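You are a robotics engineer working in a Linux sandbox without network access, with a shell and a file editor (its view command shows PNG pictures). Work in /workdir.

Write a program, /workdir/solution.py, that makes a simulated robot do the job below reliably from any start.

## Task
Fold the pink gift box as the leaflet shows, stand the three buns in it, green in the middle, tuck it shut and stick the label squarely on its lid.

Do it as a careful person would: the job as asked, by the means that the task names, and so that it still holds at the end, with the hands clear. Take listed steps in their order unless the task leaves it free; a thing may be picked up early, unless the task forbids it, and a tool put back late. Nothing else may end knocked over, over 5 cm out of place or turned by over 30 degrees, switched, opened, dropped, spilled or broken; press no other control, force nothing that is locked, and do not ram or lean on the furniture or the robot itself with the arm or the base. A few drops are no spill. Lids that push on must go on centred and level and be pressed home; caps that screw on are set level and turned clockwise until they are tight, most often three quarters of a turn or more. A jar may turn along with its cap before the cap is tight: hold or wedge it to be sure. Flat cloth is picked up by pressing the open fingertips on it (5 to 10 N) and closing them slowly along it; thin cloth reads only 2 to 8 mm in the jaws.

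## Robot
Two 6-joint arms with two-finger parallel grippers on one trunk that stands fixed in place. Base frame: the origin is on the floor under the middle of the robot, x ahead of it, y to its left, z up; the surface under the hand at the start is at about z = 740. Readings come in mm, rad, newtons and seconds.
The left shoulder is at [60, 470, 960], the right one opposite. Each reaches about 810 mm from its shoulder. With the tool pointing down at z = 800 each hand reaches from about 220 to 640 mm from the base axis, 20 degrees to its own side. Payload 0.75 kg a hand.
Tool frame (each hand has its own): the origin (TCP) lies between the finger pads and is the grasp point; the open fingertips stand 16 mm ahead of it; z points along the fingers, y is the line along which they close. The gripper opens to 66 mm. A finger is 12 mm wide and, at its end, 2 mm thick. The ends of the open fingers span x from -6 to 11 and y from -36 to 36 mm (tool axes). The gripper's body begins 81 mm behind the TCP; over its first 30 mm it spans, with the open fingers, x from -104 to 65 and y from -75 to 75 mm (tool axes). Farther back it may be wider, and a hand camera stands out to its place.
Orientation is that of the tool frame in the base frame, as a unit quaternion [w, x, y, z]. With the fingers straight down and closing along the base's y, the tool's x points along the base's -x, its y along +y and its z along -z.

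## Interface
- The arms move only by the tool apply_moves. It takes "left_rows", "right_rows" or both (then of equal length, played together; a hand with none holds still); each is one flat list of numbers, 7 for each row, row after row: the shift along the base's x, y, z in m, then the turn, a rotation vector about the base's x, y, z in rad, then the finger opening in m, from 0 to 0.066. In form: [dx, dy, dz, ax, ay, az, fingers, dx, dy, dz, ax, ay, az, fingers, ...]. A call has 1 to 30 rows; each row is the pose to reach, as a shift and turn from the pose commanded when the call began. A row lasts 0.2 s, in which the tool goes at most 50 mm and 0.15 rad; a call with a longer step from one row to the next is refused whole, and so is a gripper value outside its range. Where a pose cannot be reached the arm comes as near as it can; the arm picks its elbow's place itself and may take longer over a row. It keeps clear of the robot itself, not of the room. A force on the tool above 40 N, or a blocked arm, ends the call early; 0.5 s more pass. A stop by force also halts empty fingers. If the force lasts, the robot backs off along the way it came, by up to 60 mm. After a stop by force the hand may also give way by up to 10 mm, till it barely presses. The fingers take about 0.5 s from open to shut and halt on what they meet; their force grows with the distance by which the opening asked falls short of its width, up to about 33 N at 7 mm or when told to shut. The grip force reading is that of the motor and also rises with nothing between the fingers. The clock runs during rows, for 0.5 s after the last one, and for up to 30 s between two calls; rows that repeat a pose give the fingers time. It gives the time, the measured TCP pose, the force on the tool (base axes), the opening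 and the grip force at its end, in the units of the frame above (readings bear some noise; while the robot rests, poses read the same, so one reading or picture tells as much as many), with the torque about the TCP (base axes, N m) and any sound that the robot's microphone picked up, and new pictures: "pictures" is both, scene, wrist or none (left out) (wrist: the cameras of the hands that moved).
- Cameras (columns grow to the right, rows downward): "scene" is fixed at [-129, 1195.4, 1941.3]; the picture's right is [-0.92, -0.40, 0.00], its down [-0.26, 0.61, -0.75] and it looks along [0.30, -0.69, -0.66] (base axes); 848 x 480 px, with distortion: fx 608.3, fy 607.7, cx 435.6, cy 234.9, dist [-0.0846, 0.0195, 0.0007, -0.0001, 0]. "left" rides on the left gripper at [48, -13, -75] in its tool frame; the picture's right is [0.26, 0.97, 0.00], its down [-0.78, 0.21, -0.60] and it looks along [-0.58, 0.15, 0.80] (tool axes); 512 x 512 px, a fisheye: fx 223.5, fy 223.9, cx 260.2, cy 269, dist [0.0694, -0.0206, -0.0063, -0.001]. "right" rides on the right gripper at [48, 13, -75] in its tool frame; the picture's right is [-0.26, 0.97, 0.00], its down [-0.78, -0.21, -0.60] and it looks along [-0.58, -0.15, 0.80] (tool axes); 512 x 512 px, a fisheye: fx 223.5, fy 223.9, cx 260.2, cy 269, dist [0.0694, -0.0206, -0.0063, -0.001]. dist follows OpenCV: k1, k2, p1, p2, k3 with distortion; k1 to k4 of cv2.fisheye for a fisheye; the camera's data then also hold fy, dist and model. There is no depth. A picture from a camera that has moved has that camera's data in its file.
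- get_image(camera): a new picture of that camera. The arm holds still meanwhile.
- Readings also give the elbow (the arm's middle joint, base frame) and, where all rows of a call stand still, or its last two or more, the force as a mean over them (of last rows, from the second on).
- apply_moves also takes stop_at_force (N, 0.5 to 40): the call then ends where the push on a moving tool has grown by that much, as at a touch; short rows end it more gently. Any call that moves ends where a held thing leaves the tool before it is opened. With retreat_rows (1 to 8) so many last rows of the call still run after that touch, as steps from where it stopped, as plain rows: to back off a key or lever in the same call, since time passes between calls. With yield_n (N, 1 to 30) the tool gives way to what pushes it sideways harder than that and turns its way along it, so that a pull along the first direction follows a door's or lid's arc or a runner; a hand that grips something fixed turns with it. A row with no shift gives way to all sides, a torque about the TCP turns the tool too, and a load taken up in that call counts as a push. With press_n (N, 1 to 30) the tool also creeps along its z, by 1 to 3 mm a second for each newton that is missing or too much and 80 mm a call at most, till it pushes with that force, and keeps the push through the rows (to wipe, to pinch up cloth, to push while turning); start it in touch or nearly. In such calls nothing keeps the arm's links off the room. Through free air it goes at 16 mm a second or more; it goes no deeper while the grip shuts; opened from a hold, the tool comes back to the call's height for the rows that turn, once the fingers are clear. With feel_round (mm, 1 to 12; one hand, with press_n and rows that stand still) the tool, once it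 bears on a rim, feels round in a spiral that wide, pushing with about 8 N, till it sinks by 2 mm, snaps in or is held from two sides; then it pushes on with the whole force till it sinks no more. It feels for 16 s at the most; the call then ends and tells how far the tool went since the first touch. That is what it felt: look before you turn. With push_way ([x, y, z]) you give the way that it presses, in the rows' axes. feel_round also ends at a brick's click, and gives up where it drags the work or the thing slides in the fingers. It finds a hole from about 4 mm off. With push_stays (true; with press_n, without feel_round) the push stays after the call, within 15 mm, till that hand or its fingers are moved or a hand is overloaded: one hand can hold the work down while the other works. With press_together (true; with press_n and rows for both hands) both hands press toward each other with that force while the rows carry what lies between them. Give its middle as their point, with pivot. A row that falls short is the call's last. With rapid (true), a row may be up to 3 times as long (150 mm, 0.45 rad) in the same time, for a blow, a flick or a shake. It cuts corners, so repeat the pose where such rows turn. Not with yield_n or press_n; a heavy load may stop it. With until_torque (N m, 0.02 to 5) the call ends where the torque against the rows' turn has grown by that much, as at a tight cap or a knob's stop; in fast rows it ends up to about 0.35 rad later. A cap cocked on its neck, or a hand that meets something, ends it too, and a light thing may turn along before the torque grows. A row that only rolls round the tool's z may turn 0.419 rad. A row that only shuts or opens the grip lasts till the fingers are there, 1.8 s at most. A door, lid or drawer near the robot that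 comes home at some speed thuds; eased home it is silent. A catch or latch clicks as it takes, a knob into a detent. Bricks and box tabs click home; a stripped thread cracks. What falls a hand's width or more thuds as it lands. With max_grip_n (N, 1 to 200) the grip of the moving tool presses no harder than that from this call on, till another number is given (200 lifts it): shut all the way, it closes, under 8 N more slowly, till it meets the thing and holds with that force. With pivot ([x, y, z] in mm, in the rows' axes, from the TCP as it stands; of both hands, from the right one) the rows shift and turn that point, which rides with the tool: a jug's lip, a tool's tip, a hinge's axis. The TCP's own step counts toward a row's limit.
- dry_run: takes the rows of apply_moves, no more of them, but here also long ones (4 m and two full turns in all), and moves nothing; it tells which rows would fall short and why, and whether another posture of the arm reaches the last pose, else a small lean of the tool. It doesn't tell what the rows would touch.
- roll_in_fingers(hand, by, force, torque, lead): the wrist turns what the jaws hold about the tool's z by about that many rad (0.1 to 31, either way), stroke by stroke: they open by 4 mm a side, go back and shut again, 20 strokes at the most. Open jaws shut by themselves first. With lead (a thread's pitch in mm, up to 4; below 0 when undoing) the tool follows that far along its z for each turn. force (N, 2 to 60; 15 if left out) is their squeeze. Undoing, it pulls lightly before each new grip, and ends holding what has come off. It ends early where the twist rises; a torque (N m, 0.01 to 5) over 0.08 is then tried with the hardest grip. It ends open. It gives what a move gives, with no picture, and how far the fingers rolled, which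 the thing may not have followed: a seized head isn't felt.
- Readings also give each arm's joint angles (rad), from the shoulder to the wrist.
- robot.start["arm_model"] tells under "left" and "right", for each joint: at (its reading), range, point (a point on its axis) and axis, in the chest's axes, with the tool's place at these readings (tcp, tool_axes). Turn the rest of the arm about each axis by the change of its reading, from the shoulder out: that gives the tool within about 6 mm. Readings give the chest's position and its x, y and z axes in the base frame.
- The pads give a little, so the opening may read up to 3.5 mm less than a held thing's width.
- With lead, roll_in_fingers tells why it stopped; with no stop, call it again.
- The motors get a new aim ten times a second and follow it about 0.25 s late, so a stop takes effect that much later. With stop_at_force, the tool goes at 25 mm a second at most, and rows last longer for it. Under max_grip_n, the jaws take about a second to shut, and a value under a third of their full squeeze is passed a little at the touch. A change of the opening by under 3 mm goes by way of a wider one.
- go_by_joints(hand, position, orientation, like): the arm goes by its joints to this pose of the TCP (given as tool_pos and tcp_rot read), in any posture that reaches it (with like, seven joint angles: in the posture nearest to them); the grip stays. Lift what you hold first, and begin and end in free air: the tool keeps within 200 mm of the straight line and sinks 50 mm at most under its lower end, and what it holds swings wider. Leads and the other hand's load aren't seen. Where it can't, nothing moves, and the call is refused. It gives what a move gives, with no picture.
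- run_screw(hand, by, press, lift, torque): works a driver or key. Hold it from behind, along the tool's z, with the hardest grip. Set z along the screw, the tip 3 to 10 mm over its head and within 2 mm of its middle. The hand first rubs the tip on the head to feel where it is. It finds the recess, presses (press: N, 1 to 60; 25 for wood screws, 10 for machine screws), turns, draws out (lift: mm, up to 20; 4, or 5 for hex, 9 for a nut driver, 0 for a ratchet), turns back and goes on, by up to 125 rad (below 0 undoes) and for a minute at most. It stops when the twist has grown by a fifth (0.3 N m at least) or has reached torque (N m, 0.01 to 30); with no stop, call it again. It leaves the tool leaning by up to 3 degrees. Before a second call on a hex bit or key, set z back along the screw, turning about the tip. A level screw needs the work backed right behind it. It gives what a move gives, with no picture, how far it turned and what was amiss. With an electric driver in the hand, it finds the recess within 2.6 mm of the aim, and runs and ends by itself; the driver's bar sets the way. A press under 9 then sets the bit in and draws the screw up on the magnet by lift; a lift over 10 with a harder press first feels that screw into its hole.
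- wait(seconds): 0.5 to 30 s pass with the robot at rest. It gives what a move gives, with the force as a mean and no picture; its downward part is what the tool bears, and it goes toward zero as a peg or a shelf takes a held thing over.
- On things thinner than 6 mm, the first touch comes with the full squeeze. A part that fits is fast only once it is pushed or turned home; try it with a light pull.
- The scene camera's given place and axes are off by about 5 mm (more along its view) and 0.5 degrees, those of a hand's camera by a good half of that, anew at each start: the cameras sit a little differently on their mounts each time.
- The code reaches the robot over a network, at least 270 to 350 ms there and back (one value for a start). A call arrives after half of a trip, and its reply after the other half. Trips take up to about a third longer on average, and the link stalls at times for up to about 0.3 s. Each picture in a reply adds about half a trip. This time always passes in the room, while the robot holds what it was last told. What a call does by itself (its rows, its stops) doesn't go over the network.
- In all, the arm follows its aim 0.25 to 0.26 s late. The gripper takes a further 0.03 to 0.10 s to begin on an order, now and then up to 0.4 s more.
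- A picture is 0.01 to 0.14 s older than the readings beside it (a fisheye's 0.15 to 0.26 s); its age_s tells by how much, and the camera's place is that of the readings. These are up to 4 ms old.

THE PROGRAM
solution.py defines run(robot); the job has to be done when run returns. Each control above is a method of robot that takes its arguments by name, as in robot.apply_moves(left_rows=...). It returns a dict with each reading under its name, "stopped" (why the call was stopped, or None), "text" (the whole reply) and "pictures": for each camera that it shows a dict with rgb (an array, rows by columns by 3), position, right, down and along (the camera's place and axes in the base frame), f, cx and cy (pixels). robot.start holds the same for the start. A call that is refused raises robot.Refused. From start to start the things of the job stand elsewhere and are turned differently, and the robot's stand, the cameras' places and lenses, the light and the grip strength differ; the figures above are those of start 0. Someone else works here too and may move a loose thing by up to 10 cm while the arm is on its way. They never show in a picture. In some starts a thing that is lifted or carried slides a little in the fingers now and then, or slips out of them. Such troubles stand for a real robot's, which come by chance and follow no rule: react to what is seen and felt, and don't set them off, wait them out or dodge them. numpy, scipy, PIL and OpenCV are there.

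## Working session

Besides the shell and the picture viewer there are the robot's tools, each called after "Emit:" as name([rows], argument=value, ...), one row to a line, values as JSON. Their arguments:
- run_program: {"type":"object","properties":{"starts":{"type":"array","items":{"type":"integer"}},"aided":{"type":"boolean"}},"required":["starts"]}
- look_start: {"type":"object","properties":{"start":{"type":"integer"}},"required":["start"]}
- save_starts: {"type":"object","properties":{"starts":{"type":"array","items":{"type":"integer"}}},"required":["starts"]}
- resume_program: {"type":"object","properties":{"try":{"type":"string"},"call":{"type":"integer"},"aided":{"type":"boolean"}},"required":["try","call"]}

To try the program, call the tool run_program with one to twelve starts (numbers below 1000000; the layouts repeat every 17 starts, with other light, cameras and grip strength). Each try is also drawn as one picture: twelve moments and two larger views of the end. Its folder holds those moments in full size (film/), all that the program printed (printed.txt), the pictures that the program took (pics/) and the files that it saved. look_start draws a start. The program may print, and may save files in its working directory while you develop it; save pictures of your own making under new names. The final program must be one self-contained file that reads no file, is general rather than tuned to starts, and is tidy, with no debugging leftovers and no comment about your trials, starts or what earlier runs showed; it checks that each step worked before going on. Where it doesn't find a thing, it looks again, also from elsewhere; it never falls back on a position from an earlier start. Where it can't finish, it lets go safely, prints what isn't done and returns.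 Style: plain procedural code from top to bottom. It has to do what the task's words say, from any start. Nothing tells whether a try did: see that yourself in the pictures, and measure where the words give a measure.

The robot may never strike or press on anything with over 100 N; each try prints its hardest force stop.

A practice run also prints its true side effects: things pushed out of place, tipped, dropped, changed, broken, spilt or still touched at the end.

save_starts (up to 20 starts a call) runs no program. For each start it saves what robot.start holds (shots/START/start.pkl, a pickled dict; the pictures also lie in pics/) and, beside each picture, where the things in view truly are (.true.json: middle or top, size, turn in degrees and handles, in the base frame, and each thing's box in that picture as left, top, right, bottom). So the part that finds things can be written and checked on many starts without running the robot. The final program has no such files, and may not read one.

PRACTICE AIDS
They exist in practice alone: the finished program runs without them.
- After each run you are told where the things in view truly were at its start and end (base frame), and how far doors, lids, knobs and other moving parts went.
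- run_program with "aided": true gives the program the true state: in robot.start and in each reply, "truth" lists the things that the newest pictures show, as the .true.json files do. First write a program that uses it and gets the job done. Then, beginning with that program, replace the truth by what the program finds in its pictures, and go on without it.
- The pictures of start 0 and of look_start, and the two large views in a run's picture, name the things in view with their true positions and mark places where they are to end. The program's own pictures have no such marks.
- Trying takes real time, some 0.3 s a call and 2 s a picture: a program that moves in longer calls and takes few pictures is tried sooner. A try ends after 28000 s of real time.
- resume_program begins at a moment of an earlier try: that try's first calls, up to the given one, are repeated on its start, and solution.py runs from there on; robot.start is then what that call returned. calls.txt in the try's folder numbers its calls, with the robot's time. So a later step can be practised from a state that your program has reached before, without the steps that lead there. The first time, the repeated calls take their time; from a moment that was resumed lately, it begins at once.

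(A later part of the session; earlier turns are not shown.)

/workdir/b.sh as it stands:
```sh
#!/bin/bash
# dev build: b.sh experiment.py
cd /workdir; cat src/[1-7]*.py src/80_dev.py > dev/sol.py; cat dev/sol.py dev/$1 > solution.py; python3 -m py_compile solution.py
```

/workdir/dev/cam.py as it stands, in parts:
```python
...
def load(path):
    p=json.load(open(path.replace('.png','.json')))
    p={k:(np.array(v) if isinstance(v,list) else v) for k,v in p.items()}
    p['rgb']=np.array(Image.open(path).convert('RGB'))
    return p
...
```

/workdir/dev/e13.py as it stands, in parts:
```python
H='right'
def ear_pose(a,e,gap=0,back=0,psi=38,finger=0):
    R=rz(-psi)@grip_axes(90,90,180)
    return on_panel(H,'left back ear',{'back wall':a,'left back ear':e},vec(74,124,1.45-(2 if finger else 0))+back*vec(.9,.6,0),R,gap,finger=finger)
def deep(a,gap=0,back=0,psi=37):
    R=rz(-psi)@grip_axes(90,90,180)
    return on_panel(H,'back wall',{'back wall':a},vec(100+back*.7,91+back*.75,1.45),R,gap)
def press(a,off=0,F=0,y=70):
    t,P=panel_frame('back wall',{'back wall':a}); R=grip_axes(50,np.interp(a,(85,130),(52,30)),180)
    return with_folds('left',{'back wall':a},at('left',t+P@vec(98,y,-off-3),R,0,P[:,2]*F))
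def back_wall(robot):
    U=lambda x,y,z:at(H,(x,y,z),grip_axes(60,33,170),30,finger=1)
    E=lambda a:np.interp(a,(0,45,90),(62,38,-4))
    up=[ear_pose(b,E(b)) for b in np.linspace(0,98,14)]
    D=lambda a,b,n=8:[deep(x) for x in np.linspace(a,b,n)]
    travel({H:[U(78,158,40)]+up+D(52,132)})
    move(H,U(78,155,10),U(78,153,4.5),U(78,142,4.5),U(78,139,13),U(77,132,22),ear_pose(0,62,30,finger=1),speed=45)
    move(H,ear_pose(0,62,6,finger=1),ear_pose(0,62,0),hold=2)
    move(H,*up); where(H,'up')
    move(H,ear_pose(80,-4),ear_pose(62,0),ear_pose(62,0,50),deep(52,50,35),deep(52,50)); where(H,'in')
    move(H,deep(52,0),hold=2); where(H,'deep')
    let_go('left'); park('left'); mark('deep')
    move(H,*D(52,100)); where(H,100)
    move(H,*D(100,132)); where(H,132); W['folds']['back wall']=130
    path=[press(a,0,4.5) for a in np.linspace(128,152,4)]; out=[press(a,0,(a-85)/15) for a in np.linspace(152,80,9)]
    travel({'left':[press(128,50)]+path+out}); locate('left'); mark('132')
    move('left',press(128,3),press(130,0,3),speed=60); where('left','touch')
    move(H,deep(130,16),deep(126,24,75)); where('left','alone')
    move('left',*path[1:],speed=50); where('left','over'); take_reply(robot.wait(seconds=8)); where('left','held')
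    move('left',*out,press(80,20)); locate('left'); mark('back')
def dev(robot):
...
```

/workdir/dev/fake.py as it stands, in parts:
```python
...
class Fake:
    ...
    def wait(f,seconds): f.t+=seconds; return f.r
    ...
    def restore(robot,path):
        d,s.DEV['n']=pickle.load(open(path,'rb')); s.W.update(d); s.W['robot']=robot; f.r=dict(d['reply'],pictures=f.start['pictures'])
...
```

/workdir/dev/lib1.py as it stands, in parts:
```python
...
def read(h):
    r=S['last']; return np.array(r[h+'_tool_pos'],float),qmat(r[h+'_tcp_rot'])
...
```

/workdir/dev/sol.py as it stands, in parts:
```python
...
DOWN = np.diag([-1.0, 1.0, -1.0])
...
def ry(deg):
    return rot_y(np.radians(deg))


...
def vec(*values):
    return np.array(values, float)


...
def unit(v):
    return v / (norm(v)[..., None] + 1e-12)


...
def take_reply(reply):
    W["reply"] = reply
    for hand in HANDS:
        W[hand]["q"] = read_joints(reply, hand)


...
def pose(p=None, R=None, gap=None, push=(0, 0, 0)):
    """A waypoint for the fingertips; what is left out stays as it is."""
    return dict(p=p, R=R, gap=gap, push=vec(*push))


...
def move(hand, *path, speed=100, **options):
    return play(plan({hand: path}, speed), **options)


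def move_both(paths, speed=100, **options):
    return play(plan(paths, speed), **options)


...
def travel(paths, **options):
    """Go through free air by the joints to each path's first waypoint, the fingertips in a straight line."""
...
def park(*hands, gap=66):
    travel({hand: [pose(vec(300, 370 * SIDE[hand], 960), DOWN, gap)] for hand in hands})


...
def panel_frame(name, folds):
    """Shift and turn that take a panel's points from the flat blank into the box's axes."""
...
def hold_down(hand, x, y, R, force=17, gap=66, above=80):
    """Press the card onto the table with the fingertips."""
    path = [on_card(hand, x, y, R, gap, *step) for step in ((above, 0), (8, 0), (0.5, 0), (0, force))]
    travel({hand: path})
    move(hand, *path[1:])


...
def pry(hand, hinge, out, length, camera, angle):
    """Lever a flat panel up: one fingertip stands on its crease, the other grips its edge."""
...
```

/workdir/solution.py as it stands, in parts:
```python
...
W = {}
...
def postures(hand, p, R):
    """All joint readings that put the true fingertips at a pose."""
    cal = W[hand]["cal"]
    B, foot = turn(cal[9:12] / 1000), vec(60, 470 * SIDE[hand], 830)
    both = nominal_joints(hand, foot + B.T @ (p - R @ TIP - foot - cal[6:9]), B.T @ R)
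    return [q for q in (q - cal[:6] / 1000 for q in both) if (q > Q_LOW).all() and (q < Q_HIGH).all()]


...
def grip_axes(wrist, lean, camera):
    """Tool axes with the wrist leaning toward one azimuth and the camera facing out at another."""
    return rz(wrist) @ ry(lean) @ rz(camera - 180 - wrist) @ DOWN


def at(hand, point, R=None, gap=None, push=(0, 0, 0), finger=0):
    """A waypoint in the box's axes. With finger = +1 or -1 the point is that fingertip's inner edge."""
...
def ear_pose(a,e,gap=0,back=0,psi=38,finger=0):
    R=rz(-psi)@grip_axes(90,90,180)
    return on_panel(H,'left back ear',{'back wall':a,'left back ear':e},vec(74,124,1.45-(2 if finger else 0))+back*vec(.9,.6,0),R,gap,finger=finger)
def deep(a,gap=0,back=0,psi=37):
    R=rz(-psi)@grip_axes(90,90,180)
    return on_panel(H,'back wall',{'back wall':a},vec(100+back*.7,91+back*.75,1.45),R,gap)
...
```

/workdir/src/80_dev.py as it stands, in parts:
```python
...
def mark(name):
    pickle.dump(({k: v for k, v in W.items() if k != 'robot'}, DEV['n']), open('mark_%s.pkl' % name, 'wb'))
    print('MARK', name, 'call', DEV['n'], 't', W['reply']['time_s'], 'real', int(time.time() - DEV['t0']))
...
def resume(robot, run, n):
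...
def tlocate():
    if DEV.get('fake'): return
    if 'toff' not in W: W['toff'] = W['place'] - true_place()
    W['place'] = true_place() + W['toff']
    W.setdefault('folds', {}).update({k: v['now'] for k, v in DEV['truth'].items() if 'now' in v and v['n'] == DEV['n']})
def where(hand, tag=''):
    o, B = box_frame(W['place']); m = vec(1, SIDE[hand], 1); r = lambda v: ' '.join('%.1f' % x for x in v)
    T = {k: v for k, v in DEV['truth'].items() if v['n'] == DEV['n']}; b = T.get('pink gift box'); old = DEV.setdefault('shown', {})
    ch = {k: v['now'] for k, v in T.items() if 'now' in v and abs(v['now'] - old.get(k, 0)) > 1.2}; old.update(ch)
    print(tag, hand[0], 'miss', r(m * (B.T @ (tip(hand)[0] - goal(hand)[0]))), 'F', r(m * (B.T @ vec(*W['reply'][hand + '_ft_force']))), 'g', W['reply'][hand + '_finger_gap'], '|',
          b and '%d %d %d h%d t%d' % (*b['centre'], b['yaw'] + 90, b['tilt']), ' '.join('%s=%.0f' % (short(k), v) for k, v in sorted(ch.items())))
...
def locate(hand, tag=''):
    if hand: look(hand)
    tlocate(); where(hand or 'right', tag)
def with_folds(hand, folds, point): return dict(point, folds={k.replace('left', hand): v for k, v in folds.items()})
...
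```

```bash
cd /workdir && cat > dev/q.py <<'EOF'
import sys,pickle,builtins; sys.path.insert(0,'/workdir')
import solution as S
from solution import *
print=builtins.print
def use(p): W.update(pickle.load(open('/workdir/runs/'+p+'.pkl','rb'))[0])
def show(h,path):
    for p in path: print(np.round(p['p']),' | '.join(' '.join('%.2f'%x for x in q[2:]) for q in postures(h,p['p'],p['R'])))
EOF
cd dev; python3 - <<'EOF'
from q import *
use('017_start9/mark_pry2')
show(H,[at(H,(78,158,40),grip_axes(60,33,170),30,finger=1),ear_pose(0,62),ear_pose(45,38),ear_pose(70,15),ear_pose(98,-4),ear_pose(62,0)]+[deep(a) for a in (52,70,90,110,120,132)])
EOF
```

```text
[ 415. -146.  788.] 1.54 0.60 1.04 -0.08
[ 412. -112.  763.] 0.93 0.60 1.58 0.19 | 0.93 -2.54 -1.57 -2.96
[ 395. -120.  768.] 1.80 0.99 0.72 -0.93 | 1.80 -2.15 -0.72 2.22
[ 392. -124.  765.] 1.94 1.43 0.75 -1.94 | 1.94 -1.71 -0.74 1.20
[ 389. -125.  764.] 2.01 1.60 0.74 -2.69 | 2.01 -1.54 -0.74 0.46
[ 401. -125.  761.] 1.67 1.16 1.09 -1.80 | 1.67 -1.98 -1.08 1.34
[420. -92. 780.] 1.43 1.13 1.23 -1.51 | 1.43 -2.01 -1.23 1.63
[406. -92. 787.] 1.68 1.22 0.98 -1.85 | 1.68 -1.92 -0.98 1.30
[390. -92. 790.] 1.93 1.51 0.74 -2.36 | 1.93 -1.63 -0.74 0.78
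[373. -92. 787.] 2.13 -1.05 -0.66 0.02
[365. -92. 783.] 2.21 2.40 0.73 2.77 | 2.21 -0.74 -0.72 -0.37
[357. -92. 777.] 2.27 2.69 0.89 2.39 | 2.27 -0.45 -0.88 -0.75
```

```bash
cd /workdir && python3 - <<'EOF'
s=open('dev/e13.py').read()
s=s.replace("+up+D(52,132)})","+up})")
s=s.replace("deep(52,50,35),deep(52,50)); where(H,'in')","""ear_pose(54,0,50,20),deep(52,50,110)); locate(H); mark('up')
    travel({H:[deep(52,50,110)]+D(52,132)}); move(H,deep(52,50)); where(H,'in')""")
open('dev/e13.py','w').write(s)
EOF
./b.sh e13.py && python3 dev/fake.py
```

```text
  45 travel:29<back_wall:5 13 rows: r feeder 7 (12 rail)
  46 back_wall:6<dev:1 16 rows: r feeder -7 (4 rail); r RBE -3 (7 f-); r lim 9 (15)
  47 back_wall:7<dev:1 2 rows: r lim 10 (0)
  48 back_wall:8<dev:1 27 rows: r lim 10 (0); r feeder 2 (14 rail)
  49 back_wall:9<dev:1 17 rows: r feeder -16 (13 eye); r RBE -1 (0 f-)
  51 travel:29<back_wall:10 40 rows: r q4 0 (19); r feeder -1 (37 rail)
  53 back_wall:10<dev:1 6 rows: r feeder -4 (0 rail); r RLW 3 (5 rail)
  54 back_wall:11<dev:1 2 rows: r RLW -2 (1 f+); r L -1 (1 f+); r RBE -5 (1 f+)
  57 back_wall:13<dev:1 15 rows: r L -1 (2 f-); r RBE -5 (13 f+); r RLW -2 (9 f+)
  58 back_wall:14<dev:1 8 rows: r L -1 (6 f+); r RBE -5 (4 f+); r RLW -2 (6 f+); r feeder 1 (7 body)
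  59 travel:29<back_wall:16 11 rows: r BW -3 (0 f-); r L -2 (0 f-); r RBE -3 (0 f-); r RLW -6 (8 f-)
  61 back_wall:17<dev:1 5 rows: r BW -5 (0 f-); r L -2 (4 f-); r RBE -5 (0 f-); r RLW -9 (0 f-)
  62 back_wall:18<dev:1 5 rows: r feeder -3 (3 eye); r RBE 1 (0 f+); r RLW 3 (0 rail); l L 2 (4 f+)
  65 back_wall:20<dev:1 10 rows: r RLW 2 (2 f+); l L -0 (8 f-); l LLW -13 (8 eye)
fake ok 66 calls 65 s [337.6  -1.2   0.4]
```

```bash
cd /workdir && sed -i 's/R=grip_axes(50,np.interp(a,(85,130),(52,30)),180)/R=grip_axes(42,np.interp(a,(85,130),(60,30)),180)/; s/np.linspace(152,80,9)/np.linspace(152,86,9)/; s/press(80,20)/press(86,20)/' dev/e13.py && ./b.sh e13.py && python3 dev/fake.py | tail -2
```

```text
  65 back_wall:20<dev:1 10 rows: r RLW 1 (4 f-); l lim 4 (9); l L 3 (8 f-)
fake ok 66 calls 65 s [337.6  -1.2   0.4]
```

Emit:
resume_program(try="017_start9", call=44, aided=true)

```text
start 9: the program ran to its end; ended at 193 s after 22 calls; force stops 0; side effects: gift box right dust is still touched; picture: runs/018_start9/film.png
truly, at the start (base frame, mm): pink gift box middle [351.0, 5.0, 741.0], turned -90.0 degrees; purple cased bun middle [291.0, 362.0, 759.0], turned -103.0 degrees; green cased bun middle [383.0, 335.0, 759.0], turned -61.0 degrees; purple cased bun middle [547.0, 235.0, 759.0], turned 18.0 degrees; order label middle [438.0, -392.0, 815.0], turned -74.0 degrees; pink gift box right outer wall middle [351.0, -127.0, 741.0], turned to -0.0 degrees (shut 90.0, open 0.0); pink gift box right front ear middle [272.0, -117.0, 741.0], turned to -0.0 degrees (shut 90.0, open 0.0); pink gift box right wall top middle [351.0, -160.0, 741.0], turned to -0.0 degrees (shut 90.0, open 0.0); pink gift box right back ear middle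 [430.0, -117.0, 741.0], turned to 0.0 degrees (shut 90.0, open 0.0); pink gift box front wall middle [271.0, 5.0, 741.0], turned to 0.0 degrees (shut 90.0, open 0.0); pink gift box right inner wall middle [351.0, -191.0, 741.0], turned to -0.0 degrees (shut 90.0, open 0.0); pink gift box back wall middle [432.0, 5.0, 741.0], turned to -0.0 degrees (shut 90.0, open 0.0); pink gift box right lid wing middle [511.0, -108.0, 741.0], turned to 0.0 degrees (shut 90.0, open 0.0); pink gift box lid middle [510.0, 5.0, 741.0], turned to -0.0 degrees (shut 90.0, open 0.0); pink gift box left inner wall middle [351.0, 202.0, 741.0], turned to -0.0 degrees (shut 90.0, open 0.0); pink gift box left outer wall middle [351.0, 138.0, 741.0], turned to -0.0 degrees (shut 90.0, open 0.0)
truly, at the end (base frame, mm): pink gift box middle [283.0, -56.0, 749.0], turned -90.0 degrees; purple cased bun middle [291.0, 362.0, 759.0], turned -103.0 degrees; green cased bun middle [383.0, 335.0, 759.0], turned -61.0 degrees; purple cased bun middle [547.0, 235.0, 759.0], turned 18.0 degrees; order label middle [438.0, -392.0, 815.0], turned -74.0 degrees; pink gift box right lid wing middle [314.0, -169.0, 864.0], turned to 4.7 degrees (shut 90.0, open 0.0); pink gift box right back ear middle [325.0, -178.0, 784.0], turned to 11.0 degrees (shut 90.0, open 0.0); pink gift box right outer wall middle [282.0, -189.0, 749.0], turned to 0.1 degrees (shut 90.0, open 0.0); pink gift box left back ear middle [330.0, 66.0, 784.0], turned to 1.5 degrees (shut 90.0, open 0.0); pink gift box lid middle [317.0, -56.0, 864.0], turned to 3.0 degrees (shut 90.0, open 0.0); pink gift box right wall top middle [282.0, -221.0, 750.0], turned to 0.7 degrees (shut 90.0, open 0.0); pink gift box back wall middle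 [330.0, -56.0, 786.0], turned to 89.2 degrees (shut 90.0, open 0.0); pink gift box right front ear middle [223.0, -178.0, 768.0], turned to -1.1 degrees (shut 90.0, open 0.0); pink gift box right inner wall middle [282.0, -253.0, 750.0], turned to 0.4 degrees (shut 90.0, open 0.0); pink gift box left lid wing middle [317.0, 57.0, 864.0], turned to 1.1 degrees (shut 90.0, open 0.0); pink gift box tuck flap middle [302.0, -56.0, 938.0], turned to -0.0 degrees (shut 90.0, open 0.0)
truly, parts that move: pink gift box right outer wall turns from 90 (shut) to 0 (open) degrees: -0 at the start, -1 to 0.3 on the way, 0.1 at the end; pink gift box right front ear turns from 90 (shut) to 0 (open) degrees: -0 at the start, -1.1 to -0 on the way, -1.1 at the end; pink gift box right wall top turns from 90 (shut) to 0 (open) degrees: -0 at the start, -0 to 0.7 on the way, 0.7 at the end; pink gift box right back ear turns from 90 (shut) to 0 (open) degrees: 0 at the start, -3.4 to 61.3 on the way, 11 at the end; pink gift box front wall turns from 90 (shut) to 0 (open) degrees: 0 at the start, 0 to 81.7 on the way, 81.5 at the end; pink gift box right inner wall turns from 90 (shut) to 0 (open) degrees: -0 at the start, -0 to 0.4 on the way, 0.4 at the end; pink gift box back wall turns from 90 (shut) to 0 (open) degrees: -0 at the start, -0.5 to 131 on the way, 89.2 at the end; pink gift box right lid wing turns from 90 (shut) to 0 (open) degrees: 0 at the start, 0 to 5 on the way, 4.7 at the end
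```

```bash
cd /workdir && cat $(ls -d runs/* | tail -1)/log.txt
```

```text
[48] up r miss 1.1 1.1 0.6 F 2.9 -1.0 -2.4 g 1.9 | 341 -5 742 h0 t0 BW=97 FW=81 LFE=-6 RBE=-3
[50]  r miss 0.2 0.3 -0.5 F -1.0 -0.7 -2.0 g 49.8 | 341 -5 742 h0 t0 BW=42 RBE=10
[50] MARK up call 50 t 142.3 real 59
[53] in r miss -2.3 0.7 0.8 F 1.0 -0.3 0.4 g 49.8 | 341 -5 742 h0 t0 
[54] deep r miss -1.6 1.1 -0.6 F 0.1 1.1 2.2 g 2.1 | 341 -5 742 h0 t0 BW=53 RBE=4 RLW=1
[56] MARK deep call 56 t 164.2 real 86
[57] 100 r miss 1.4 -0.8 3.4 F 3.5 -1.3 -1.2 g 2.2 | 340 -3 744 h1 t3 BW=96
[58] 132 r miss 0.6 -0.3 0.7 F 2.3 -1.3 2.9 g 2.1 | 339 -3 743 h1 t1 BW=130 RBE=1
[60]  l miss -1.5 0.8 0.7 F -6.2 4.0 0.5 g 0.0 | 340 -4 743 h0 t1 
[60] MARK 132 call 60 t 173.6 real 100
[61] touch l miss -3.8 0.1 -1.9 F 6.0 -1.7 0.0 g 0.0 | 337 -3 743 h1 t1 
[62] alone l miss -9.2 -3.2 -2.2 F 2.0 -1.2 0.7 g 0.0 | 293 -49 758 h-4 t19 BW=82 L=2 RBE=10 RLW=5
[63] over l miss -10.9 -0.7 -5.4 F 2.2 -0.4 1.5 g 0.0 | 283 -54 753 h-1 t11 BW=87 RLW=3
[64] held l miss -12.9 0.1 -7.8 F 0.1 0.1 0.8 g 0.0 | 283 -56 749 h0 t9 BW=89 LBE=2 L=3 RLW=5
[66]  l miss -0.2 0.0 0.2 F -7.3 3.0 2.7 g 0.0 | 283 -56 749 h0 t9 FW=72
[66] MARK back call 66 t 192.3 real 122
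[66] real 122
```

```bash
cd /workdir && python3 - <<'EOF'
s=open('dev/e13.py').read()
s=s[:s.index('def press')]+'''def press(a,off=0,F=0,y=60):
    t,P=panel_frame('back wall',{'back wall':a}); R=grip_axes(50,22,180)
    return with_folds('left',{'back wall':a},at('left',t+P@vec(101,y,-off-3),R,0,-F*unit(vec(0.27,0,1))))
def dev(robot):
    restore(robot,'/workdir/runs/018_start9/mark_deep.pkl')
    D=lambda a,b,n=8:[deep(x) for x in np.linspace(a,b,n)]
    move(H,*D(52,133,12)); where(H,132)
    for k in range(2): take_reply(robot.wait(seconds=30))
    move(H,*D(133,82),deep(82,30)); locate(H,'rest')
    move(H,deep(82,0),*D(82,133)); where(H,132); W['folds']['back wall']=130
    path=[press(a,0,5.5) for a in np.linspace(131,149,4)]
    travel({'left':[press(128,50)]+path})
    move('left',press(128,3),press(131),press(131,0,5.5),speed=60); where('left','touch')
    move_both({'left':path,H:[deep(131,g) for g in (10,30,50,66)]},speed=50); where('left','over'); where(H); take_reply(robot.wait(seconds=8)); where('left','held')
    move_both({'left':path[::-1],H:[deep(131,g) for g in (66,50,30,0)]},speed=50,hold=2); where('left','back')
    move('left',press(131),press(128,50)); park('left')
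    move(H,*D(131,88),deep(88,30)); locate(H,'rest')
    move(H,deep(88,30,110)); locate(H); mark('back')
'''
open('dev/e14.py','w').write(s)
EOF
./b.sh e14.py && python3 dev/fake.py | cut -c1-200
```

```text
  57 dev:3 23 rows: r L -1 (19 f+); r RBE -4 (15 f+); r RLW -2 (19 f+); r feeder -0 (22 body); r table 7 (22 rail)
  60 dev:5 16 rows: r table 7 (0 rail); r feeder -0 (0 body); r L -1 (4 f+); r RBE -4 (5 f+); r RLW -2 (4 f+)
  62 dev:6 16 rows: r L -1 (1 f-); r RBE -4 (10 f+); r RLW -2 (12 f+); r feeder -0 (15 body); r table 7 (15 rail)
  63 travel:29<dev:8 12 rows: r BW -5 (0 f-); r L -2 (0 f-); r RBE -4 (0 f-); r RLW -7 (0 f-)
  64 dev:9 7 rows: r BW -4 (0 f-); r L -2 (4 f-); r RBE -5 (0 f-); r RLW -11 (0 f-); l L 3 (4 f+)
  65 dev:10 4 rows: r feeder 3 (0 body); l L -6 (3 f+); r RBE -1 (0 f+); r RLW 3 (0 rail); l BW -5 (3 f+); r RFE -10 (3 f+)
  67 dev:11 5 rows: r feeder 3 (0 body); l BW -5 (0 f+); l L -6 (0 f+); r RFE -10 (0 f+); r RLW -2 (4 f+); r RBE -4 (4 f+); r L -1 (4 f+)
  68 dev:12 5 rows: l L 3 (1 f+); r L -2 (4 f-); r RBE -4 (4 f-); r RLW -7 (4 f-); r BW -5 (4 f-)
  69 travel:29<park:1 12 rows: r L -2 (0 f-); r RBE -3 (0 f+); r RLW -3 (0 f-)
  70 dev:13 16 rows: r feeder 3 (0 body); r L -1 (3 f+); r RBE -4 (1 f+); r RLW -2 (3 f+)
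fake ok 73 calls 102 s [337.6  -1.2   0.4]
```

Emit:
resume_program(try="018_start9", call=56, aided=true)

```text
start 9: the program ran to its end; ended at 272 s after 17 calls; force stops 0; side effects: none; picture: runs/019_start9/film.png
truly, at the start (base frame, mm): pink gift box middle [351.0, 5.0, 741.0], turned -90.0 degrees; purple cased bun middle [291.0, 362.0, 759.0], turned -103.0 degrees; green cased bun middle [383.0, 335.0, 759.0], turned -61.0 degrees; purple cased bun middle [547.0, 235.0, 759.0], turned 18.0 degrees; order label middle [438.0, -392.0, 815.0], turned -74.0 degrees; pink gift box right outer wall middle [351.0, -127.0, 741.0], turned to -0.0 degrees (shut 90.0, open 0.0); pink gift box right front ear middle [272.0, -117.0, 741.0], turned to -0.0 degrees (shut 90.0, open 0.0); pink gift box right wall top middle [351.0, -160.0, 741.0], turned to -0.0 degrees (shut 90.0, open 0.0); pink gift box right back ear middle [430.0, -117.0, 741.0], turned to 0.0 degrees (shut 90.0, open 0.0); pink gift box front wall middle [271.0, 5.0, 741.0], turned to 0.0 degrees (shut 90.0, open 0.0); pink gift box right inner wall middle [351.0, -191.0, 741.0], turned to -0.0 degrees (shut 90.0, open 0.0); pink gift box back wall middle [432.0, 5.0, 741.0], turned to -0.0 degrees (shut 90.0, open 0.0); pink gift box right lid wing middle [511.0, -108.0, 741.0], turned to 0.0 degrees (shut 90.0, open 0.0); pink gift box lid middle [510.0, 5.0, 741.0], turned to -0.0 degrees (shut 90.0, open 0.0); pink gift box left inner wall middle [351.0, 202.0, 741.0], turned to -0.0 degrees (shut 90.0, open 0.0); pink gift box left outer wall middle [351.0, 138.0, 741.0], turned to -0.0 degrees (shut 90.0, open 0.0)
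truly, at the end (base frame, mm): pink gift box middle [340.0, 3.0, 742.0], turned -89.0 degrees; purple cased bun middle [291.0, 362.0, 759.0], turned -103.0 degrees; green cased bun middle [383.0, 335.0, 759.0], turned -61.0 degrees; purple cased bun middle [547.0, 235.0, 759.0], turned 18.0 degrees; order label middle [438.0, -392.0, 815.0], turned -74.0 degrees; pink gift box right lid wing middle [404.0, -110.0, 849.0], turned to -1.3 degrees (shut 90.0, open 0.0); pink gift box right back ear middle [395.0, -119.0, 769.0], turned to 2.7 degrees (shut 90.0, open 0.0); pink gift box right inner wall middle [343.0, -194.0, 743.0], turned to 0.4 degrees (shut 90.0, open 0.0); pink gift box right wall top middle [343.0, -162.0, 742.0], turned to 1.2 degrees (shut 90.0, open 0.0); pink gift box right outer wall middle [342.0, -130.0, 742.0], turned to 0.5 degrees (shut 90.0, open 0.0); pink gift box right front ear middle [282.0, -121.0, 768.0], turned to -1.4 degrees (shut 90.0, open 0.0); pink gift box lid middle [401.0, 3.0, 849.0], turned to -0.6 degrees (shut 90.0, open 0.0); pink gift box tuck flap middle [409.0, 4.0, 924.0], turned to 0.0 degrees (shut 90.0, open 0.0); pink gift box back wall middle [394.0, 3.0, 771.0], turned to 85.0 degrees (shut 90.0, open 0.0); label feeder middle [484.0, -379.0, 777.0], turned -74.0 degrees; pink gift box front wall middle [281.0, 2.0, 769.0], turned to 74.6 degrees (shut 90.0, open 0.0)
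truly, parts that move: pink gift box right outer wall turns from 90 (shut) to 0 (open) degrees: -0 at the start, -1.7 to 0.5 on the way, 0.5 at the end; pink gift box right front ear turns from 90 (shut) to 0 (open) degrees: -0 at the start, -2 to -0 on the way, -1.4 at the end; pink gift box right wall top turns from 90 (shut) to 0 (open) degrees: -0 at the start, -0 to 1.4 on the way, 1.2 at the end; pink gift box right back ear turns from 90 (shut) to 0 (open) degrees: 0 at the start, -22.2 to 61.3 on the way, 2.7 at the end; pink gift box front wall turns from 90 (shut) to 0 (open) degrees: 0 at the start, 0 to 81.6 on the way, 74.6 at the end; pink gift box right inner wall turns from 90 (shut) to 0 (open) degrees: -0 at the start, -0 to 0.4 on the way, 0.4 at the end; pink gift box back wall turns from 90 (shut) to 0 (open) degrees: -0 at the start, -0.5 to 144.8 on the way, 85 at the end; pink gift box right lid wing turns from 90 (shut) to 0 (open) degrees: 0 at the start, -1.3 to 1.4 on the way, -1.3 at the end
```

```bash
cd /workdir && cat $(ls -d runs/* | tail -1)/log.txt
```

```text
[57] 132 r miss 0.3 -0.8 0.9 F 1.2 -1.8 2.4 g 2.1 | 338 -3 743 h1 t1 BW=131 FW=82 RLW=1
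[61] rest r miss -0.2 -0.3 -0.7 F -3.2 2.0 2.4 g 30.1 | 340 -2 742 h0 t0 BW=76 RBE=10
[62] 132 r miss 0.3 -1.3 1.0 F 1.6 -0.7 2.0 g 2.1 | 339 0 742 h1 t0 BW=132 RBE=2
[64] touch l miss -2.4 2.5 -1.8 F 2.7 -0.1 1.8 g 0.0 | 338 1 742 h1 t0 
[65] over l miss 3.2 1.1 2.8 F 5.5 -0.7 14.0 g 0.0 | 336 1 741 h1 t0 BW=139 FW=74 LBE=-4 RBE=-3 RFE=-2
[65]  r miss 1.8 -0.4 1.6 F -1.1 1.0 -3.1 g 66.0 | 336 1 741 h1 t0 
[66] held l miss -0.6 1.3 -1.2 F 4.4 -1.5 7.7 g 0.0 | 335 1 741 h1 t0 BW=145 LBE=-19 RBE=-22
[67] back l miss -5.3 1.4 -4.9 F -2.4 3.9 5.3 g 0.0 | 336 0 742 h5 t0 BW=132 LBE=-6 RBE=3 RLW=-1 ROW=-2
[71] rest r miss -0.4 0.6 -0.5 F -4.7 2.3 0.8 g 30.2 | 340 3 742 h1 t0 BW=85 ROW=0
[73]  r miss 1.1 -0.4 2.0 F 3.2 -1.1 -2.3 g 30.2 | 340 3 742 h1 t0 
[73] MARK back call 73 t 270.9 real 176
[73] real 176
```

```bash
cd /workdir
cat > dev/e15.py <<'EOF'
def fold_ear(hand,wall,hold,peak=142):
    sg=1 if wall=='back' else -1; a=W['folds'][wall+' wall']; name='left %s ear'%wall
    def P(e,off=0,up=0,out=0):
        t,M=panel_frame(name,{wall+' wall':a,name:e})
        if sg>0: g=[np.interp(e,(0,80,145),v) for v in ((62,85,100),(45,50,58),(90,110,150))]
        else: g=[np.interp(e,(0,80,145),v) for v in ((110,95,70),(30,30,38),(90,90,90))]
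        return with_folds(hand,{name:e},at(hand,t+M@vec(sg*82,136,-3.5-off)+vec(0,out,up),grip_axes(*g),0,M[:,2]*np.interp(e,(0,140),(0,1.3))*(off==0)))
    e0=W['folds'].get(hand+' %s ear'%wall,0)
    path=[P(e0,10,50,40),P(e0,10)]+[P(e) for e in np.linspace(e0,peak,12)]
    travel({hand:path}); move(hand,*path[1:],speed=70); where(hand,'ear')
    take_reply(W['robot'].wait(seconds=hold))
    move(hand,*[P(e,1) for e in np.linspace(peak,70,6)],P(70,3,70,30)); W['folds'][hand+' %s ear'%wall]=82; where(hand,'left')
def roll_side(hand):
    X=-14; r=204
    def pt(al,ph,off=0):
        f={'left outer wall':al,'left wall top':ph/2 if al>5 else 0,'left inner wall':ph/2 if al>5 else ph}
        t,M=panel_frame('left inner wall',f); return t+M@vec(X,r,-off),f
    def P(al,ph,lean,gap,finger,off=0):
        p,f=pt(al,ph,off); return with_folds(hand,f,at(hand,p,grip_axes(90,lean,0),gap,finger=-finger))
    S=lambda y,z:at(hand,(X,y,z),grip_axes(90,46,0),44,finger=-1)
    lift=[P(al,ph,lean,44,1) for al,ph,lean in ((10,22,46),(25,28,46),(45,36,40),(62,45,30),(78,56,20),(88,66,12),(90,76,12))]
    def Q(ph,off=0.5):
        p,f=pt(90,ph,off); return with_folds(hand,f,at(hand,p,grip_axes(90,0,0),106-p[1],finger=1))
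    travel({hand:[S(240,50)]+lift+[Q(170)]})
    move(hand,S(238,10),S(234,4.5),S(207,4.5),speed=50); where(hand,'under')
    move(hand,*lift[:3],speed=60); where(hand,'45'); move(hand,*lift[3:],speed=60); where(hand,'90'); mark('lifted'+hand)
    move(hand,P(90,76,12,0,1),P(90,78,0,0,-1),Q(80),speed=60); where(hand,'swapped')
    for a,b in ((80,120),(120,150),(150,172)): move(hand,*[Q(x) for x in np.linspace(a,b,6)[1:]],speed=40); where(hand,b)
    move(hand,at(hand,(X,100.3,23),None,0),hold=2); where(hand,'pinched'); mark('rolled'+hand)
def dev(robot):
    restore(robot,'/workdir/runs/019_start9/mark_back.pkl')
    move('right',at('right',(20,200,130)))
    hold_down('right',0,156,grip_axes(90,25,90)); travel({'left':[at('left',(0,200,120),DOWN,66)]}); locate('left'); mark('held')
    fold_ear('left','back',3); fold_ear('left','front',7); locate('left'); mark('ears')
    pry('left',(-14,167),90,57,0,40); locate('left'); mark('pry3')
    roll_side('left')
    move('left',pose(gap=30),at('left',(-14,100,110))); locate('left')
EOF
./b.sh e15.py && python3 dev/fake.py | cut -c1-200
```

```text
  76 hold_down:4<dev:3 10 rows: r feeder 5 (8 eye)
  83 travel:29<fold_ear:9 6 rows: l q4 16 (5)
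  84 fold_ear:9<dev:4 17 rows: l q4 12 (2); l plate -18 (4 rail); l LFE -5 (6 f+); l LLW -5 (16 rail); l L 2 (16 rail)
  86 fold_ear:11<dev:4 10 rows: l L 2 (0 rail); l LLW -5 (0 rail)
  91 pry:18<dev:5 13 rows: l LFE -7 (12 f+); l LBE -2 (12 f+)
  92 pry:23<dev:5 5 rows: l LFE -15 (0 f+); l LBE -4 (0 f+)
Traceback (most recent call last):
  File "/workdir/solution.py", line 769, in run
    try: dev(Spy(robot))
         ~~~^^^^^^^^^^^^
  File "/workdir/solution.py", line 851, in dev
    roll_side('left')
    ~~~~~~~~~^^^^^^^^
  File "/workdir/solution.py", line 839, in roll_side
    travel({hand:[S(240,50)]+lift+[Q(170)]})
    ~~~~~~^^^^^^^^^^^^^^^^^^^^^^^^^^^^^^^^^^
  File "/workdir/solution.py", line 304, in travel
    ends = {hand: posture_for(hand, path) for hand, path in paths.items()}
                  ~~~~~~~~~~~^^^^^^^^^^^^
  File "/workdir/solution.py", line 297, in posture_for
    raise Trouble("the %s hand cannot work at %s" % (hand, np.round(path[0]["p"])))
s.Trouble: the left hand cannot work at [317. 231. 806.]

fake ok 93 calls 53 s [336.6   6.8   1.5]
```

```bash
cd /workdir && python3 - <<'EOF'
s=open('dev/e15.py').read()
s=s.replace("X=-14; r=204","X=-16; r=204; G=lambda lean:ry(np.interp(lean,(20,46),(-22,0)))@grip_axes(90,lean,180)")
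s=s.replace("grip_axes(90,lean,0),gap,finger=-finger","G(lean),gap,finger=finger").replace("grip_axes(90,46,0),44,finger=-1","G(46),44,finger=1").replace("grip_axes(90,0,0),106-p[1],finger=1","G(0),106-p[1],finger=-1")
s=s.replace("""    move('right',at('right',(20,200,130)))
""","""    move('right',deep(86,0),hold=2); W['place']=vec(368,8,0); move('right',deep(86),speed=50); move('right',deep(86,30),deep(86,30,110),at('right',(20,200,130)))
""").replace("restore(robot,'/workdir/runs/019_start9/mark_back.pkl')","resume(robot,'019',71); tlocate()")
s=s.replace("    pry('left',(-14,167),90,57,0,40); locate('left'); mark('pry3')\n","").replace("    fold_ear('left','back',3)","    pry('left',(-14,167),90,57,0,42); W['folds']['left inner wall']=17; locate('left'); mark('pry3')\n    fold_ear('left','back',3)")
d=open('dev/e14.py').read(); s="H='right'\n"+d[d.index('def deep'):d.index('def press')]+s
open('dev/e15.py','w').write(s)
EOF
./b.sh e15.py && python3 dev/fake.py | cut -c1-200
```

```text
  72 dev:2 1 rows: r L -1 (0 f+); r RBE -4 (0 f+); r RLW -3 (0 f+)
  73 dev:2 4 rows: r RBE -6 (2 f-); r RLW -15 (1 f-); r L -1 (3 f+)
  74 dev:2 10 rows: r RLW 3 (0 rail)
  76 hold_down:4<dev:3 10 rows: r feeder 7 (4 eye)
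  81 pry:15<dev:4 7 rows: l LLW -9 (6 rail)
  82 pry:18<dev:4 13 rows: l LLW -15 (8 f+); l L -14 (12 body); l TF -9 (12 cam); l BW -6 (12 rail)
  83 pry:23<dev:4 5 rows: l BW -4 (0 rail); l L -13 (0 body); l TF -13 (3 cam); l LLW -15 (3 f+)
  85 travel:29<fold_ear:9 18 rows: l L 1 (0 rail); l LLW -2 (0 f+)
  86 fold_ear:9<dev:5 22 rows: l LIW -11 (20 rail); l LLW -15 (21 f-); l table -8 (21 rail); l BW -6 (21 f-); l L -2 (21 f-); l LFE -2 (21 eye); l LBE -5 (21 f-)
  88 fold_ear:11<dev:5 14 rows: l table -9 (0 rail); l BW -5 (0 f-); l L -2 (0 f-); l LFE -1 (0 eye); l LBE -4 (0 f-); l LLW -14 (0 f-); l LIW -11 (2 rail)
  90 fold_ear:9<dev:5 17 rows: l q4 17 (4); l LFE -5 (5 f+); l LLW -15 (15 f-); l L -11 (16 f+)
  92 fold_ear:11<dev:5 10 rows: l L -11 (0 f+); l LLW -15 (0 f-)
  95 roll_side:12<dev:6 9 rows: l LIW -2 (8 f+)
  96 roll_side:13<dev:6 10 rows: l LIW -4 (2 f+)
  97 roll_side:13<dev:6 9 rows: l LLW -9 (8 f+); l L -10 (8 f+); l TF -10 (8 f+)
  98 roll_side:14<dev:6 7 rows: l L -11 (6 f-); l TF -10 (6 f-); l LLW -10 (6 f+)
  99 roll_side:15<dev:6 5 rows: l L -15 (3 f-); l TF -15 (4 body); l LLW -15 (4 f+); l LFE -2 (4 f+)
  100 roll_side:15<dev:6 5 rows: l L -15 (1 f-); l TF -23 (4 body); l LFE -2 (0 f+); l LLW -15 (0 f+)
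  101 roll_side:15<dev:6 5 rows: l L -15 (2 f-); l TF -26 (2 body); l LFE -2 (0 f+); l LLW -15 (0 f+)
  102 roll_side:16<dev:6 1 rows: l L -15 (0 f-); l TF -23 (0 body); l LFE -7 (0 f+); l LLW -14 (0 f+)
  103 dev:7 6 rows: l L -15 (2 f-); l TF -23 (0 body); l LLW -15 (1 f+)
fake ok 104 calls 83 s [368.   8.   0.]
```

```bash
cd /workdir && sed -i "s/resume(robot,'019',71); tlocate()/resume(robot,'019',71); W['folds'].update({'back wall':85,'front wall':75}); tlocate()/; s/(45,50,58),(90,110,150)/(45,50,60),(90,100,115)/" dev/e15.py && ./b.sh e15.py && python3 dev/fake.py | cut -c1-200 | tail -n +4
```

```text
  76 hold_down:4<dev:3 10 rows: r feeder 7 (4 eye)
  85 travel:29<fold_ear:9 19 rows: l LLW -11 (4 rail); l L -6 (3 rail); l TF -1 (6 rail)
  86 fold_ear:9<dev:5 17 rows: l LLW 1 (16 f+)
  88 fold_ear:11<dev:5 10 rows: l LLW 2 (0 f+)
  89 travel:29<fold_ear:9 5 rows: l q4 25 (4)
  90 fold_ear:9<dev:5 17 rows: l q4 17 (4); l plate 9 (4 rail); l LFE -5 (6 f+); l LLW -5 (16 rail); l L 2 (16 rail)
  92 fold_ear:11<dev:5 10 rows: l L 3 (0 rail); l LLW -6 (0 rail)
  95 roll_side:12<dev:6 9 rows: l LIW -2 (8 f+)
  96 roll_side:13<dev:6 10 rows: l LIW -4 (2 f+)
  99 roll_side:15<dev:6 5 rows: l LFE -2 (4 f+)
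  100 roll_side:15<dev:6 5 rows: l LFE -2 (0 f+)
  101 roll_side:15<dev:6 5 rows: l LFE -2 (0 f+)
  102 roll_side:16<dev:6 1 rows: l LFE -8 (0 f+)
fake ok 104 calls 82 s [368.   8.   0.]
```

```bash
cd /workdir && sed -i "s/W\['folds'\]\['left inner wall'\]=17;/W['folds']['left inner wall']=17; move('left',at('left',(-10,200,90),grip_axes(90,10,180)));/; s/(110,95,70),(30,30,38)/(108,95,80),(30,32,46)/" dev/e15.py && ./b.sh e15.py && python3 dev/fake.py | cut -c1-200 | tail -n +5 | head -6
```

```text
  84 dev:4 32 rows: l LLW -11 (9 rail); l L -12 (16 cam); l TF -18 (17 cam)
  88 fold_ear:9<dev:5 17 rows: l LLW 1 (16 f+)
  90 fold_ear:11<dev:5 10 rows: l LLW 2 (0 f+)
  92 fold_ear:9<dev:5 17 rows: l q4 19 (4); l plate 11 (4 rail); l LFE -5 (6 f+); l LLW 2 (16 rail)
  94 fold_ear:11<dev:5 10 rows: l LLW 2 (0 rail)
  97 roll_side:12<dev:6 9 rows: l LIW -2 (8 f+)
```

Emit:
resume_program(try="019_start9", call=71, aided=true)

```text
start 9: the program ran to its end; ended at 298 s after 12 calls; force stops 0; side effects: gift box right roll is still touched; picture: runs/020_start9/film.png
truly, at the start (base frame, mm): pink gift box middle [351.0, 5.0, 741.0], turned -90.0 degrees; purple cased bun middle [291.0, 362.0, 759.0], turned -103.0 degrees; green cased bun middle [383.0, 335.0, 759.0], turned -61.0 degrees; purple cased bun middle [547.0, 235.0, 759.0], turned 18.0 degrees; order label middle [438.0, -392.0, 815.0], turned -74.0 degrees; pink gift box right outer wall middle [351.0, -127.0, 741.0], turned to -0.0 degrees (shut 90.0, open 0.0); pink gift box right front ear middle [272.0, -117.0, 741.0], turned to -0.0 degrees (shut 90.0, open 0.0); pink gift box right wall top middle [351.0, -160.0, 741.0], turned to -0.0 degrees (shut 90.0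, open 0.0); pink gift box right back ear middle [430.0, -117.0, 741.0], turned to 0.0 degrees (shut 90.0, open 0.0); pink gift box front wall middle [271.0, 5.0, 741.0], turned to 0.0 degrees (shut 90.0, open 0.0); pink gift box right inner wall middle [351.0, -191.0, 741.0], turned to -0.0 degrees (shut 90.0, open 0.0); pink gift box back wall middle [432.0, 5.0, 741.0], turned to -0.0 degrees (shut 90.0, open 0.0); pink gift box right lid wing middle [511.0, -108.0, 741.0], turned to 0.0 degrees (shut 90.0, open 0.0); pink gift box lid middle [510.0, 5.0, 741.0], turned to -0.0 degrees (shut 90.0, open 0.0); pink gift box left inner wall middle [351.0, 202.0, 741.0], turned to -0.0 degrees (shut 90.0, open 0.0); pink gift box left outer wall middle [351.0, 138.0, 741.0], turned to -0.0 degrees (shut 90.0, open 0.0)
truly, at the end (base frame, mm): pink gift box middle [371.0, 9.0, 742.0], turned -90.0 degrees; purple cased bun middle [291.0, 362.0, 759.0], turned -103.0 degrees; green cased bun middle [383.0, 335.0, 759.0], turned -61.0 degrees; purple cased bun middle [547.0, 235.0, 759.0], turned 18.0 degrees; order label middle [438.0, -392.0, 815.0], turned -74.0 degrees; pink gift box right wall top middle [371.0, -156.0, 741.0], turned to -0.3 degrees (shut 90.0, open 0.0); pink gift box right inner wall middle [371.0, -188.0, 741.0], turned to 0.4 degrees (shut 90.0, open 0.0); pink gift box right outer wall middle [371.0, -124.0, 741.0], turned to -0.1 degrees (shut 90.0, open 0.0); pink gift box right back ear middle [425.0, -114.0, 769.0], turned to 0.9 degrees (shut 90.0, open 0.0); pink gift box right front ear middle [311.0, -114.0, 768.0], turned to -1.3 degrees (shut 90.0, open 0.0); pink gift box left inner wall middle [370.0, 204.0, 749.0], turned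 to 16.8 degrees (shut 90.0, open 0.0); pink gift box left wall top middle [370.0, 173.0, 742.0], turned to -0.6 degrees (shut 90.0, open 0.0); pink gift box left front ear middle [309.0, 131.0, 767.0], turned to -6.3 degrees (shut 90.0, open 0.0); pink gift box left outer wall middle [370.0, 141.0, 742.0], turned to 0.1 degrees (shut 90.0, open 0.0); pink gift box left back ear middle [427.0, 131.0, 769.0], turned to -6.3 degrees (shut 90.0, open 0.0); pink gift box left lid wing middle [433.0, 122.0, 849.0], turned to 1.1 degrees (shut 90.0, open 0.0)
truly, parts that move: pink gift box right outer wall turns from 90 (shut) to 0 (open) degrees: -0 at the start, -1.7 to 0.5 on the way, -0.1 at the end; pink gift box right front ear turns from 90 (shut) to 0 (open) degrees: -0 at the start, -2 to -0 on the way, -1.3 at the end; pink gift box right wall top turns from 90 (shut) to 0 (open) degrees: -0 at the start, -0.3 to 1.4 on the way, -0.3 at the end; pink gift box right back ear turns from 90 (shut) to 0 (open) degrees: 0 at the start, -22.2 to 10.5 on the way, 0.9 at the end; pink gift box front wall turns from 90 (shut) to 0 (open) degrees: 0 at the start, 0 to 81.6 on the way, 74.6 at the end; pink gift box right inner wall turns from 90 (shut) to 0 (open) degrees: -0 at the start, -0 to 0.4 on the way, 0.4 at the end; pink gift box back wall turns from 90 (shut) to 0 (open) degrees: -0 at the start, -0 to 144.8 on the way, 84.5 at the end; pink gift box right lid wing turns from 90 (shut) to 0 (open) degrees: 0 at the start, -1.3 to 1.3 on the way, -1.3 at the end
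Traceback (most recent call last):
  File "solution.py", line 769, in run
    try: dev(Spy(robot))
         ~~~^^^^^^^^^^^^
  File "solution.py", line 853, in dev
    pry('left',(-14,167),90,57,0,42); W['folds']['left inner wall']=17; move('left',at('left',(-10,200,90),grip_axes(90,10,180))); locate('left'); mark('pry3')
                                                                        ~~~~^^^^^^^^^^^^^^^^^^^^^^^^^^^^^^^^^^^^^^^^^^^^^^^^^^^^^
  File "solution.py", line 277, in move
    return play(plan({hand: path}, speed), **options)
                ~~~~^^^^^^^^^^^^^^^^^^^^^
  File "solution.py", line 269, in plan
    raise Trouble("the %s hand cannot reach %s" % (hand, np.round(p0 + (p - p0) * t)))
<run_path>.Trouble: the left hand cannot reach [353. 209. 814.]
```

```bash
cd /workdir && cat $(ls -d runs/* | tail -1)/log.txt
```

```text
[78]  l miss -1.7 0.7 0.1 F -3.1 2.7 0.2 g 65.9 | 370 9 742 h0 t0 BW=84 FW=74 LBE=-6 LFE=-6 RFE=-1 RLW=-1
[78] MARK held call 78 t 282.0 real 103
[82] pried l miss -0.3 0.1 -0.5 F -7.8 8.0 23.9 g 54.0 | 371 9 742 h0 t0 LIW=44
[83] Traceback (most recent call last):
  File "solution.py", line 769, in run
    try: dev(Spy(robot))
         ~~~^^^^^^^^^^^^
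  File "solution.py", line 853, in dev
    pry('left',(-14,167),90,57,0,42); W['folds']['left inner wall']=17; move('left',at('left',(-10,200,90),grip_axes(90,10,180))); locate('left'); mark('pry3')
                                                                        ~~~~^^^^^^^^^^^^^^^^^^^^^^^^^^^^^^^^^^^^^^^^^^^^^^^^^^^^^
  File "solution.py", line 277, in move
    return play(plan({hand: path}, speed), **options)
                ~~~~^^^^^^^^^^^^^^^^^^^^^
  File "solution.py", line 269, in plan
    raise Trouble("the %s hand cannot reach %s" % (hand, np.round(p0 + (p - p0) * t)))
<run_path>.Trouble: the left hand cannot reach [353. 209. 814.]

[83] real 117
```

```bash
cd /workdir && python3 - <<'EOF'
s=open('dev/e15.py').read()
a=s.index("    resume(robot"); b=s.index("    fold_ear('left','back',3)")
s=s[:a]+"""    resume(robot,'020',83); W['folds']['left inner wall']=17; move('left',at('left',(-20,215,90),grip_axes(90,25,0))); locate('left'); mark('pry3')
"""+s[b:]
open('dev/e15.py','w').write(s)
EOF
./b.sh e15.py && python3 dev/fake.py | cut -c1-200 | head -4
```

```text
Traceback (most recent call last):
  File "/workdir/solution.py", line 769, in run
    try: dev(Spy(robot))
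         ~~~^^^^^^^^^^^^
```

Emit:
resume_program(try="020_start9", call=83, aided=true)

```text
start 9: the program ran to its end; ended at 298 s after 0 calls; force stops 0; side effects: gift box right roll is still touched; picture: runs/021_start9/film.png
truly, at the start (base frame, mm): pink gift box middle [351.0, 5.0, 741.0], turned -90.0 degrees; purple cased bun middle [291.0, 362.0, 759.0], turned -103.0 degrees; green cased bun middle [383.0, 335.0, 759.0], turned -61.0 degrees; purple cased bun middle [547.0, 235.0, 759.0], turned 18.0 degrees; order label middle [438.0, -392.0, 815.0], turned -74.0 degrees; pink gift box right outer wall middle [351.0, -127.0, 741.0], turned to -0.0 degrees (shut 90.0, open 0.0); pink gift box right front ear middle [272.0, -117.0, 741.0], turned to -0.0 degrees (shut 90.0, open 0.0); pink gift box right wall top middle [351.0, -160.0, 741.0], turned to -0.0 degrees (shut 90.0, open 0.0); pink gift box right back ear middle [430.0, -117.0, 741.0], turned to 0.0 degrees (shut 90.0, open 0.0); pink gift box front wall middle [271.0, 5.0, 741.0], turned to 0.0 degrees (shut 90.0, open 0.0); pink gift box right inner wall middle [351.0, -191.0, 741.0], turned to -0.0 degrees (shut 90.0, open 0.0); pink gift box back wall middle [432.0, 5.0, 741.0], turned to -0.0 degrees (shut 90.0, open 0.0); pink gift box right lid wing middle [511.0, -108.0, 741.0], turned to 0.0 degrees (shut 90.0, open 0.0); pink gift box lid middle [510.0, 5.0, 741.0], turned to -0.0 degrees (shut 90.0, open 0.0); pink gift box left inner wall middle [351.0, 202.0, 741.0], turned to -0.0 degrees (shut 90.0, open 0.0); pink gift box left outer wall middle [351.0, 138.0, 741.0], turned to -0.0 degrees (shut 90.0, open 0.0)
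truly, at the end (base frame, mm): pink gift box middle [371.0, 9.0, 742.0], turned -90.0 degrees; purple cased bun middle [291.0, 362.0, 759.0], turned -103.0 degrees; green cased bun middle [383.0, 335.0, 759.0], turned -61.0 degrees; purple cased bun middle [547.0, 235.0, 759.0], turned 18.0 degrees; order label middle [438.0, -392.0, 815.0], turned -74.0 degrees; pink gift box right wall top middle [371.0, -156.0, 741.0], turned to -0.3 degrees (shut 90.0, open 0.0); pink gift box right inner wall middle [371.0, -188.0, 741.0], turned to 0.4 degrees (shut 90.0, open 0.0); pink gift box right outer wall middle [371.0, -124.0, 741.0], turned to -0.1 degrees (shut 90.0, open 0.0); pink gift box right back ear middle [425.0, -114.0, 769.0], turned to 0.9 degrees (shut 90.0, open 0.0); pink gift box right front ear middle [311.0, -114.0, 768.0], turned to -1.3 degrees (shut 90.0, open 0.0); pink gift box left inner wall middle [370.0, 204.0, 749.0], turned to 16.8 degrees (shut 90.0, open 0.0); pink gift box left wall top middle [370.0, 173.0, 742.0], turned to -0.6 degrees (shut 90.0, open 0.0); pink gift box left front ear middle [309.0, 131.0, 767.0], turned to -6.3 degrees (shut 90.0, open 0.0); pink gift box left outer wall middle [370.0, 141.0, 742.0], turned to 0.1 degrees (shut 90.0, open 0.0); pink gift box left back ear middle [427.0, 131.0, 769.0], turned to -6.3 degrees (shut 90.0, open 0.0); pink gift box left lid wing middle [433.0, 122.0, 849.0], turned to 1.1 degrees (shut 90.0, open 0.0)
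truly, parts that move: pink gift box right outer wall turns from 90 (shut) to 0 (open) degrees: -0 at the start, -0.1 to 0.5 on the way, -0.1 at the end; pink gift box right front ear turns from 90 (shut) to 0 (open) degrees: -0 at the start, -1.4 to -0 on the way, -1.3 at the end; pink gift box right wall top turns from 90 (shut) to 0 (open) degrees: -0 at the start, -0.3 to 1.2 on the way, -0.3 at the end; pink gift box right back ear turns from 90 (shut) to 0 (open) degrees: 0 at the start, 0 to 2.7 on the way, 0.9 at the end; pink gift box front wall turns from 90 (shut) to 0 (open) degrees: 0 at the start, 0 to 74.6 on the way, 74.6 at the end; pink gift box right inner wall turns from 90 (shut) to 0 (open) degrees: -0 at the start, -0 to 0.4 on the way, 0.4 at the end; pink gift box back wall turns from 90 (shut) to 0 (open) degrees: -0 at the start, -0 to 85.9 on the way, 84.5 at the end; pink gift box right lid wing turns from 90 (shut) to 0 (open) degrees: 0 at the start, -1.3 to 0 on the way, -1.3 at the end
Traceback (most recent call last):
  File "solution.py", line 769, in run
    try: dev(Spy(robot))
         ~~~^^^^^^^^^^^^
  File "solution.py", line 850, in dev
    resume(robot,'020',83); W['folds']['left inner wall']=17; move('left',at('left',(-20,215,90),grip_axes(90,25,0))); locate('left'); mark('pry3')
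                                                              ~~~~^^^^^^^^^^^^^^^^^^^^^^^^^^^^^^^^^^^^^^^^^^^^^^^^^^^
  File "solution.py", line 277, in move
    return play(plan({hand: path}, speed), **options)
                ~~~~^^^^^^^^^^^^^^^^^^^^^
  File "solution.py", line 269, in plan
    raise Trouble("the %s hand cannot reach %s" % (hand, np.round(p0 + (p - p0) * t)))
<run_path>.Trouble: the left hand cannot reach [345. 228. 830.]
```

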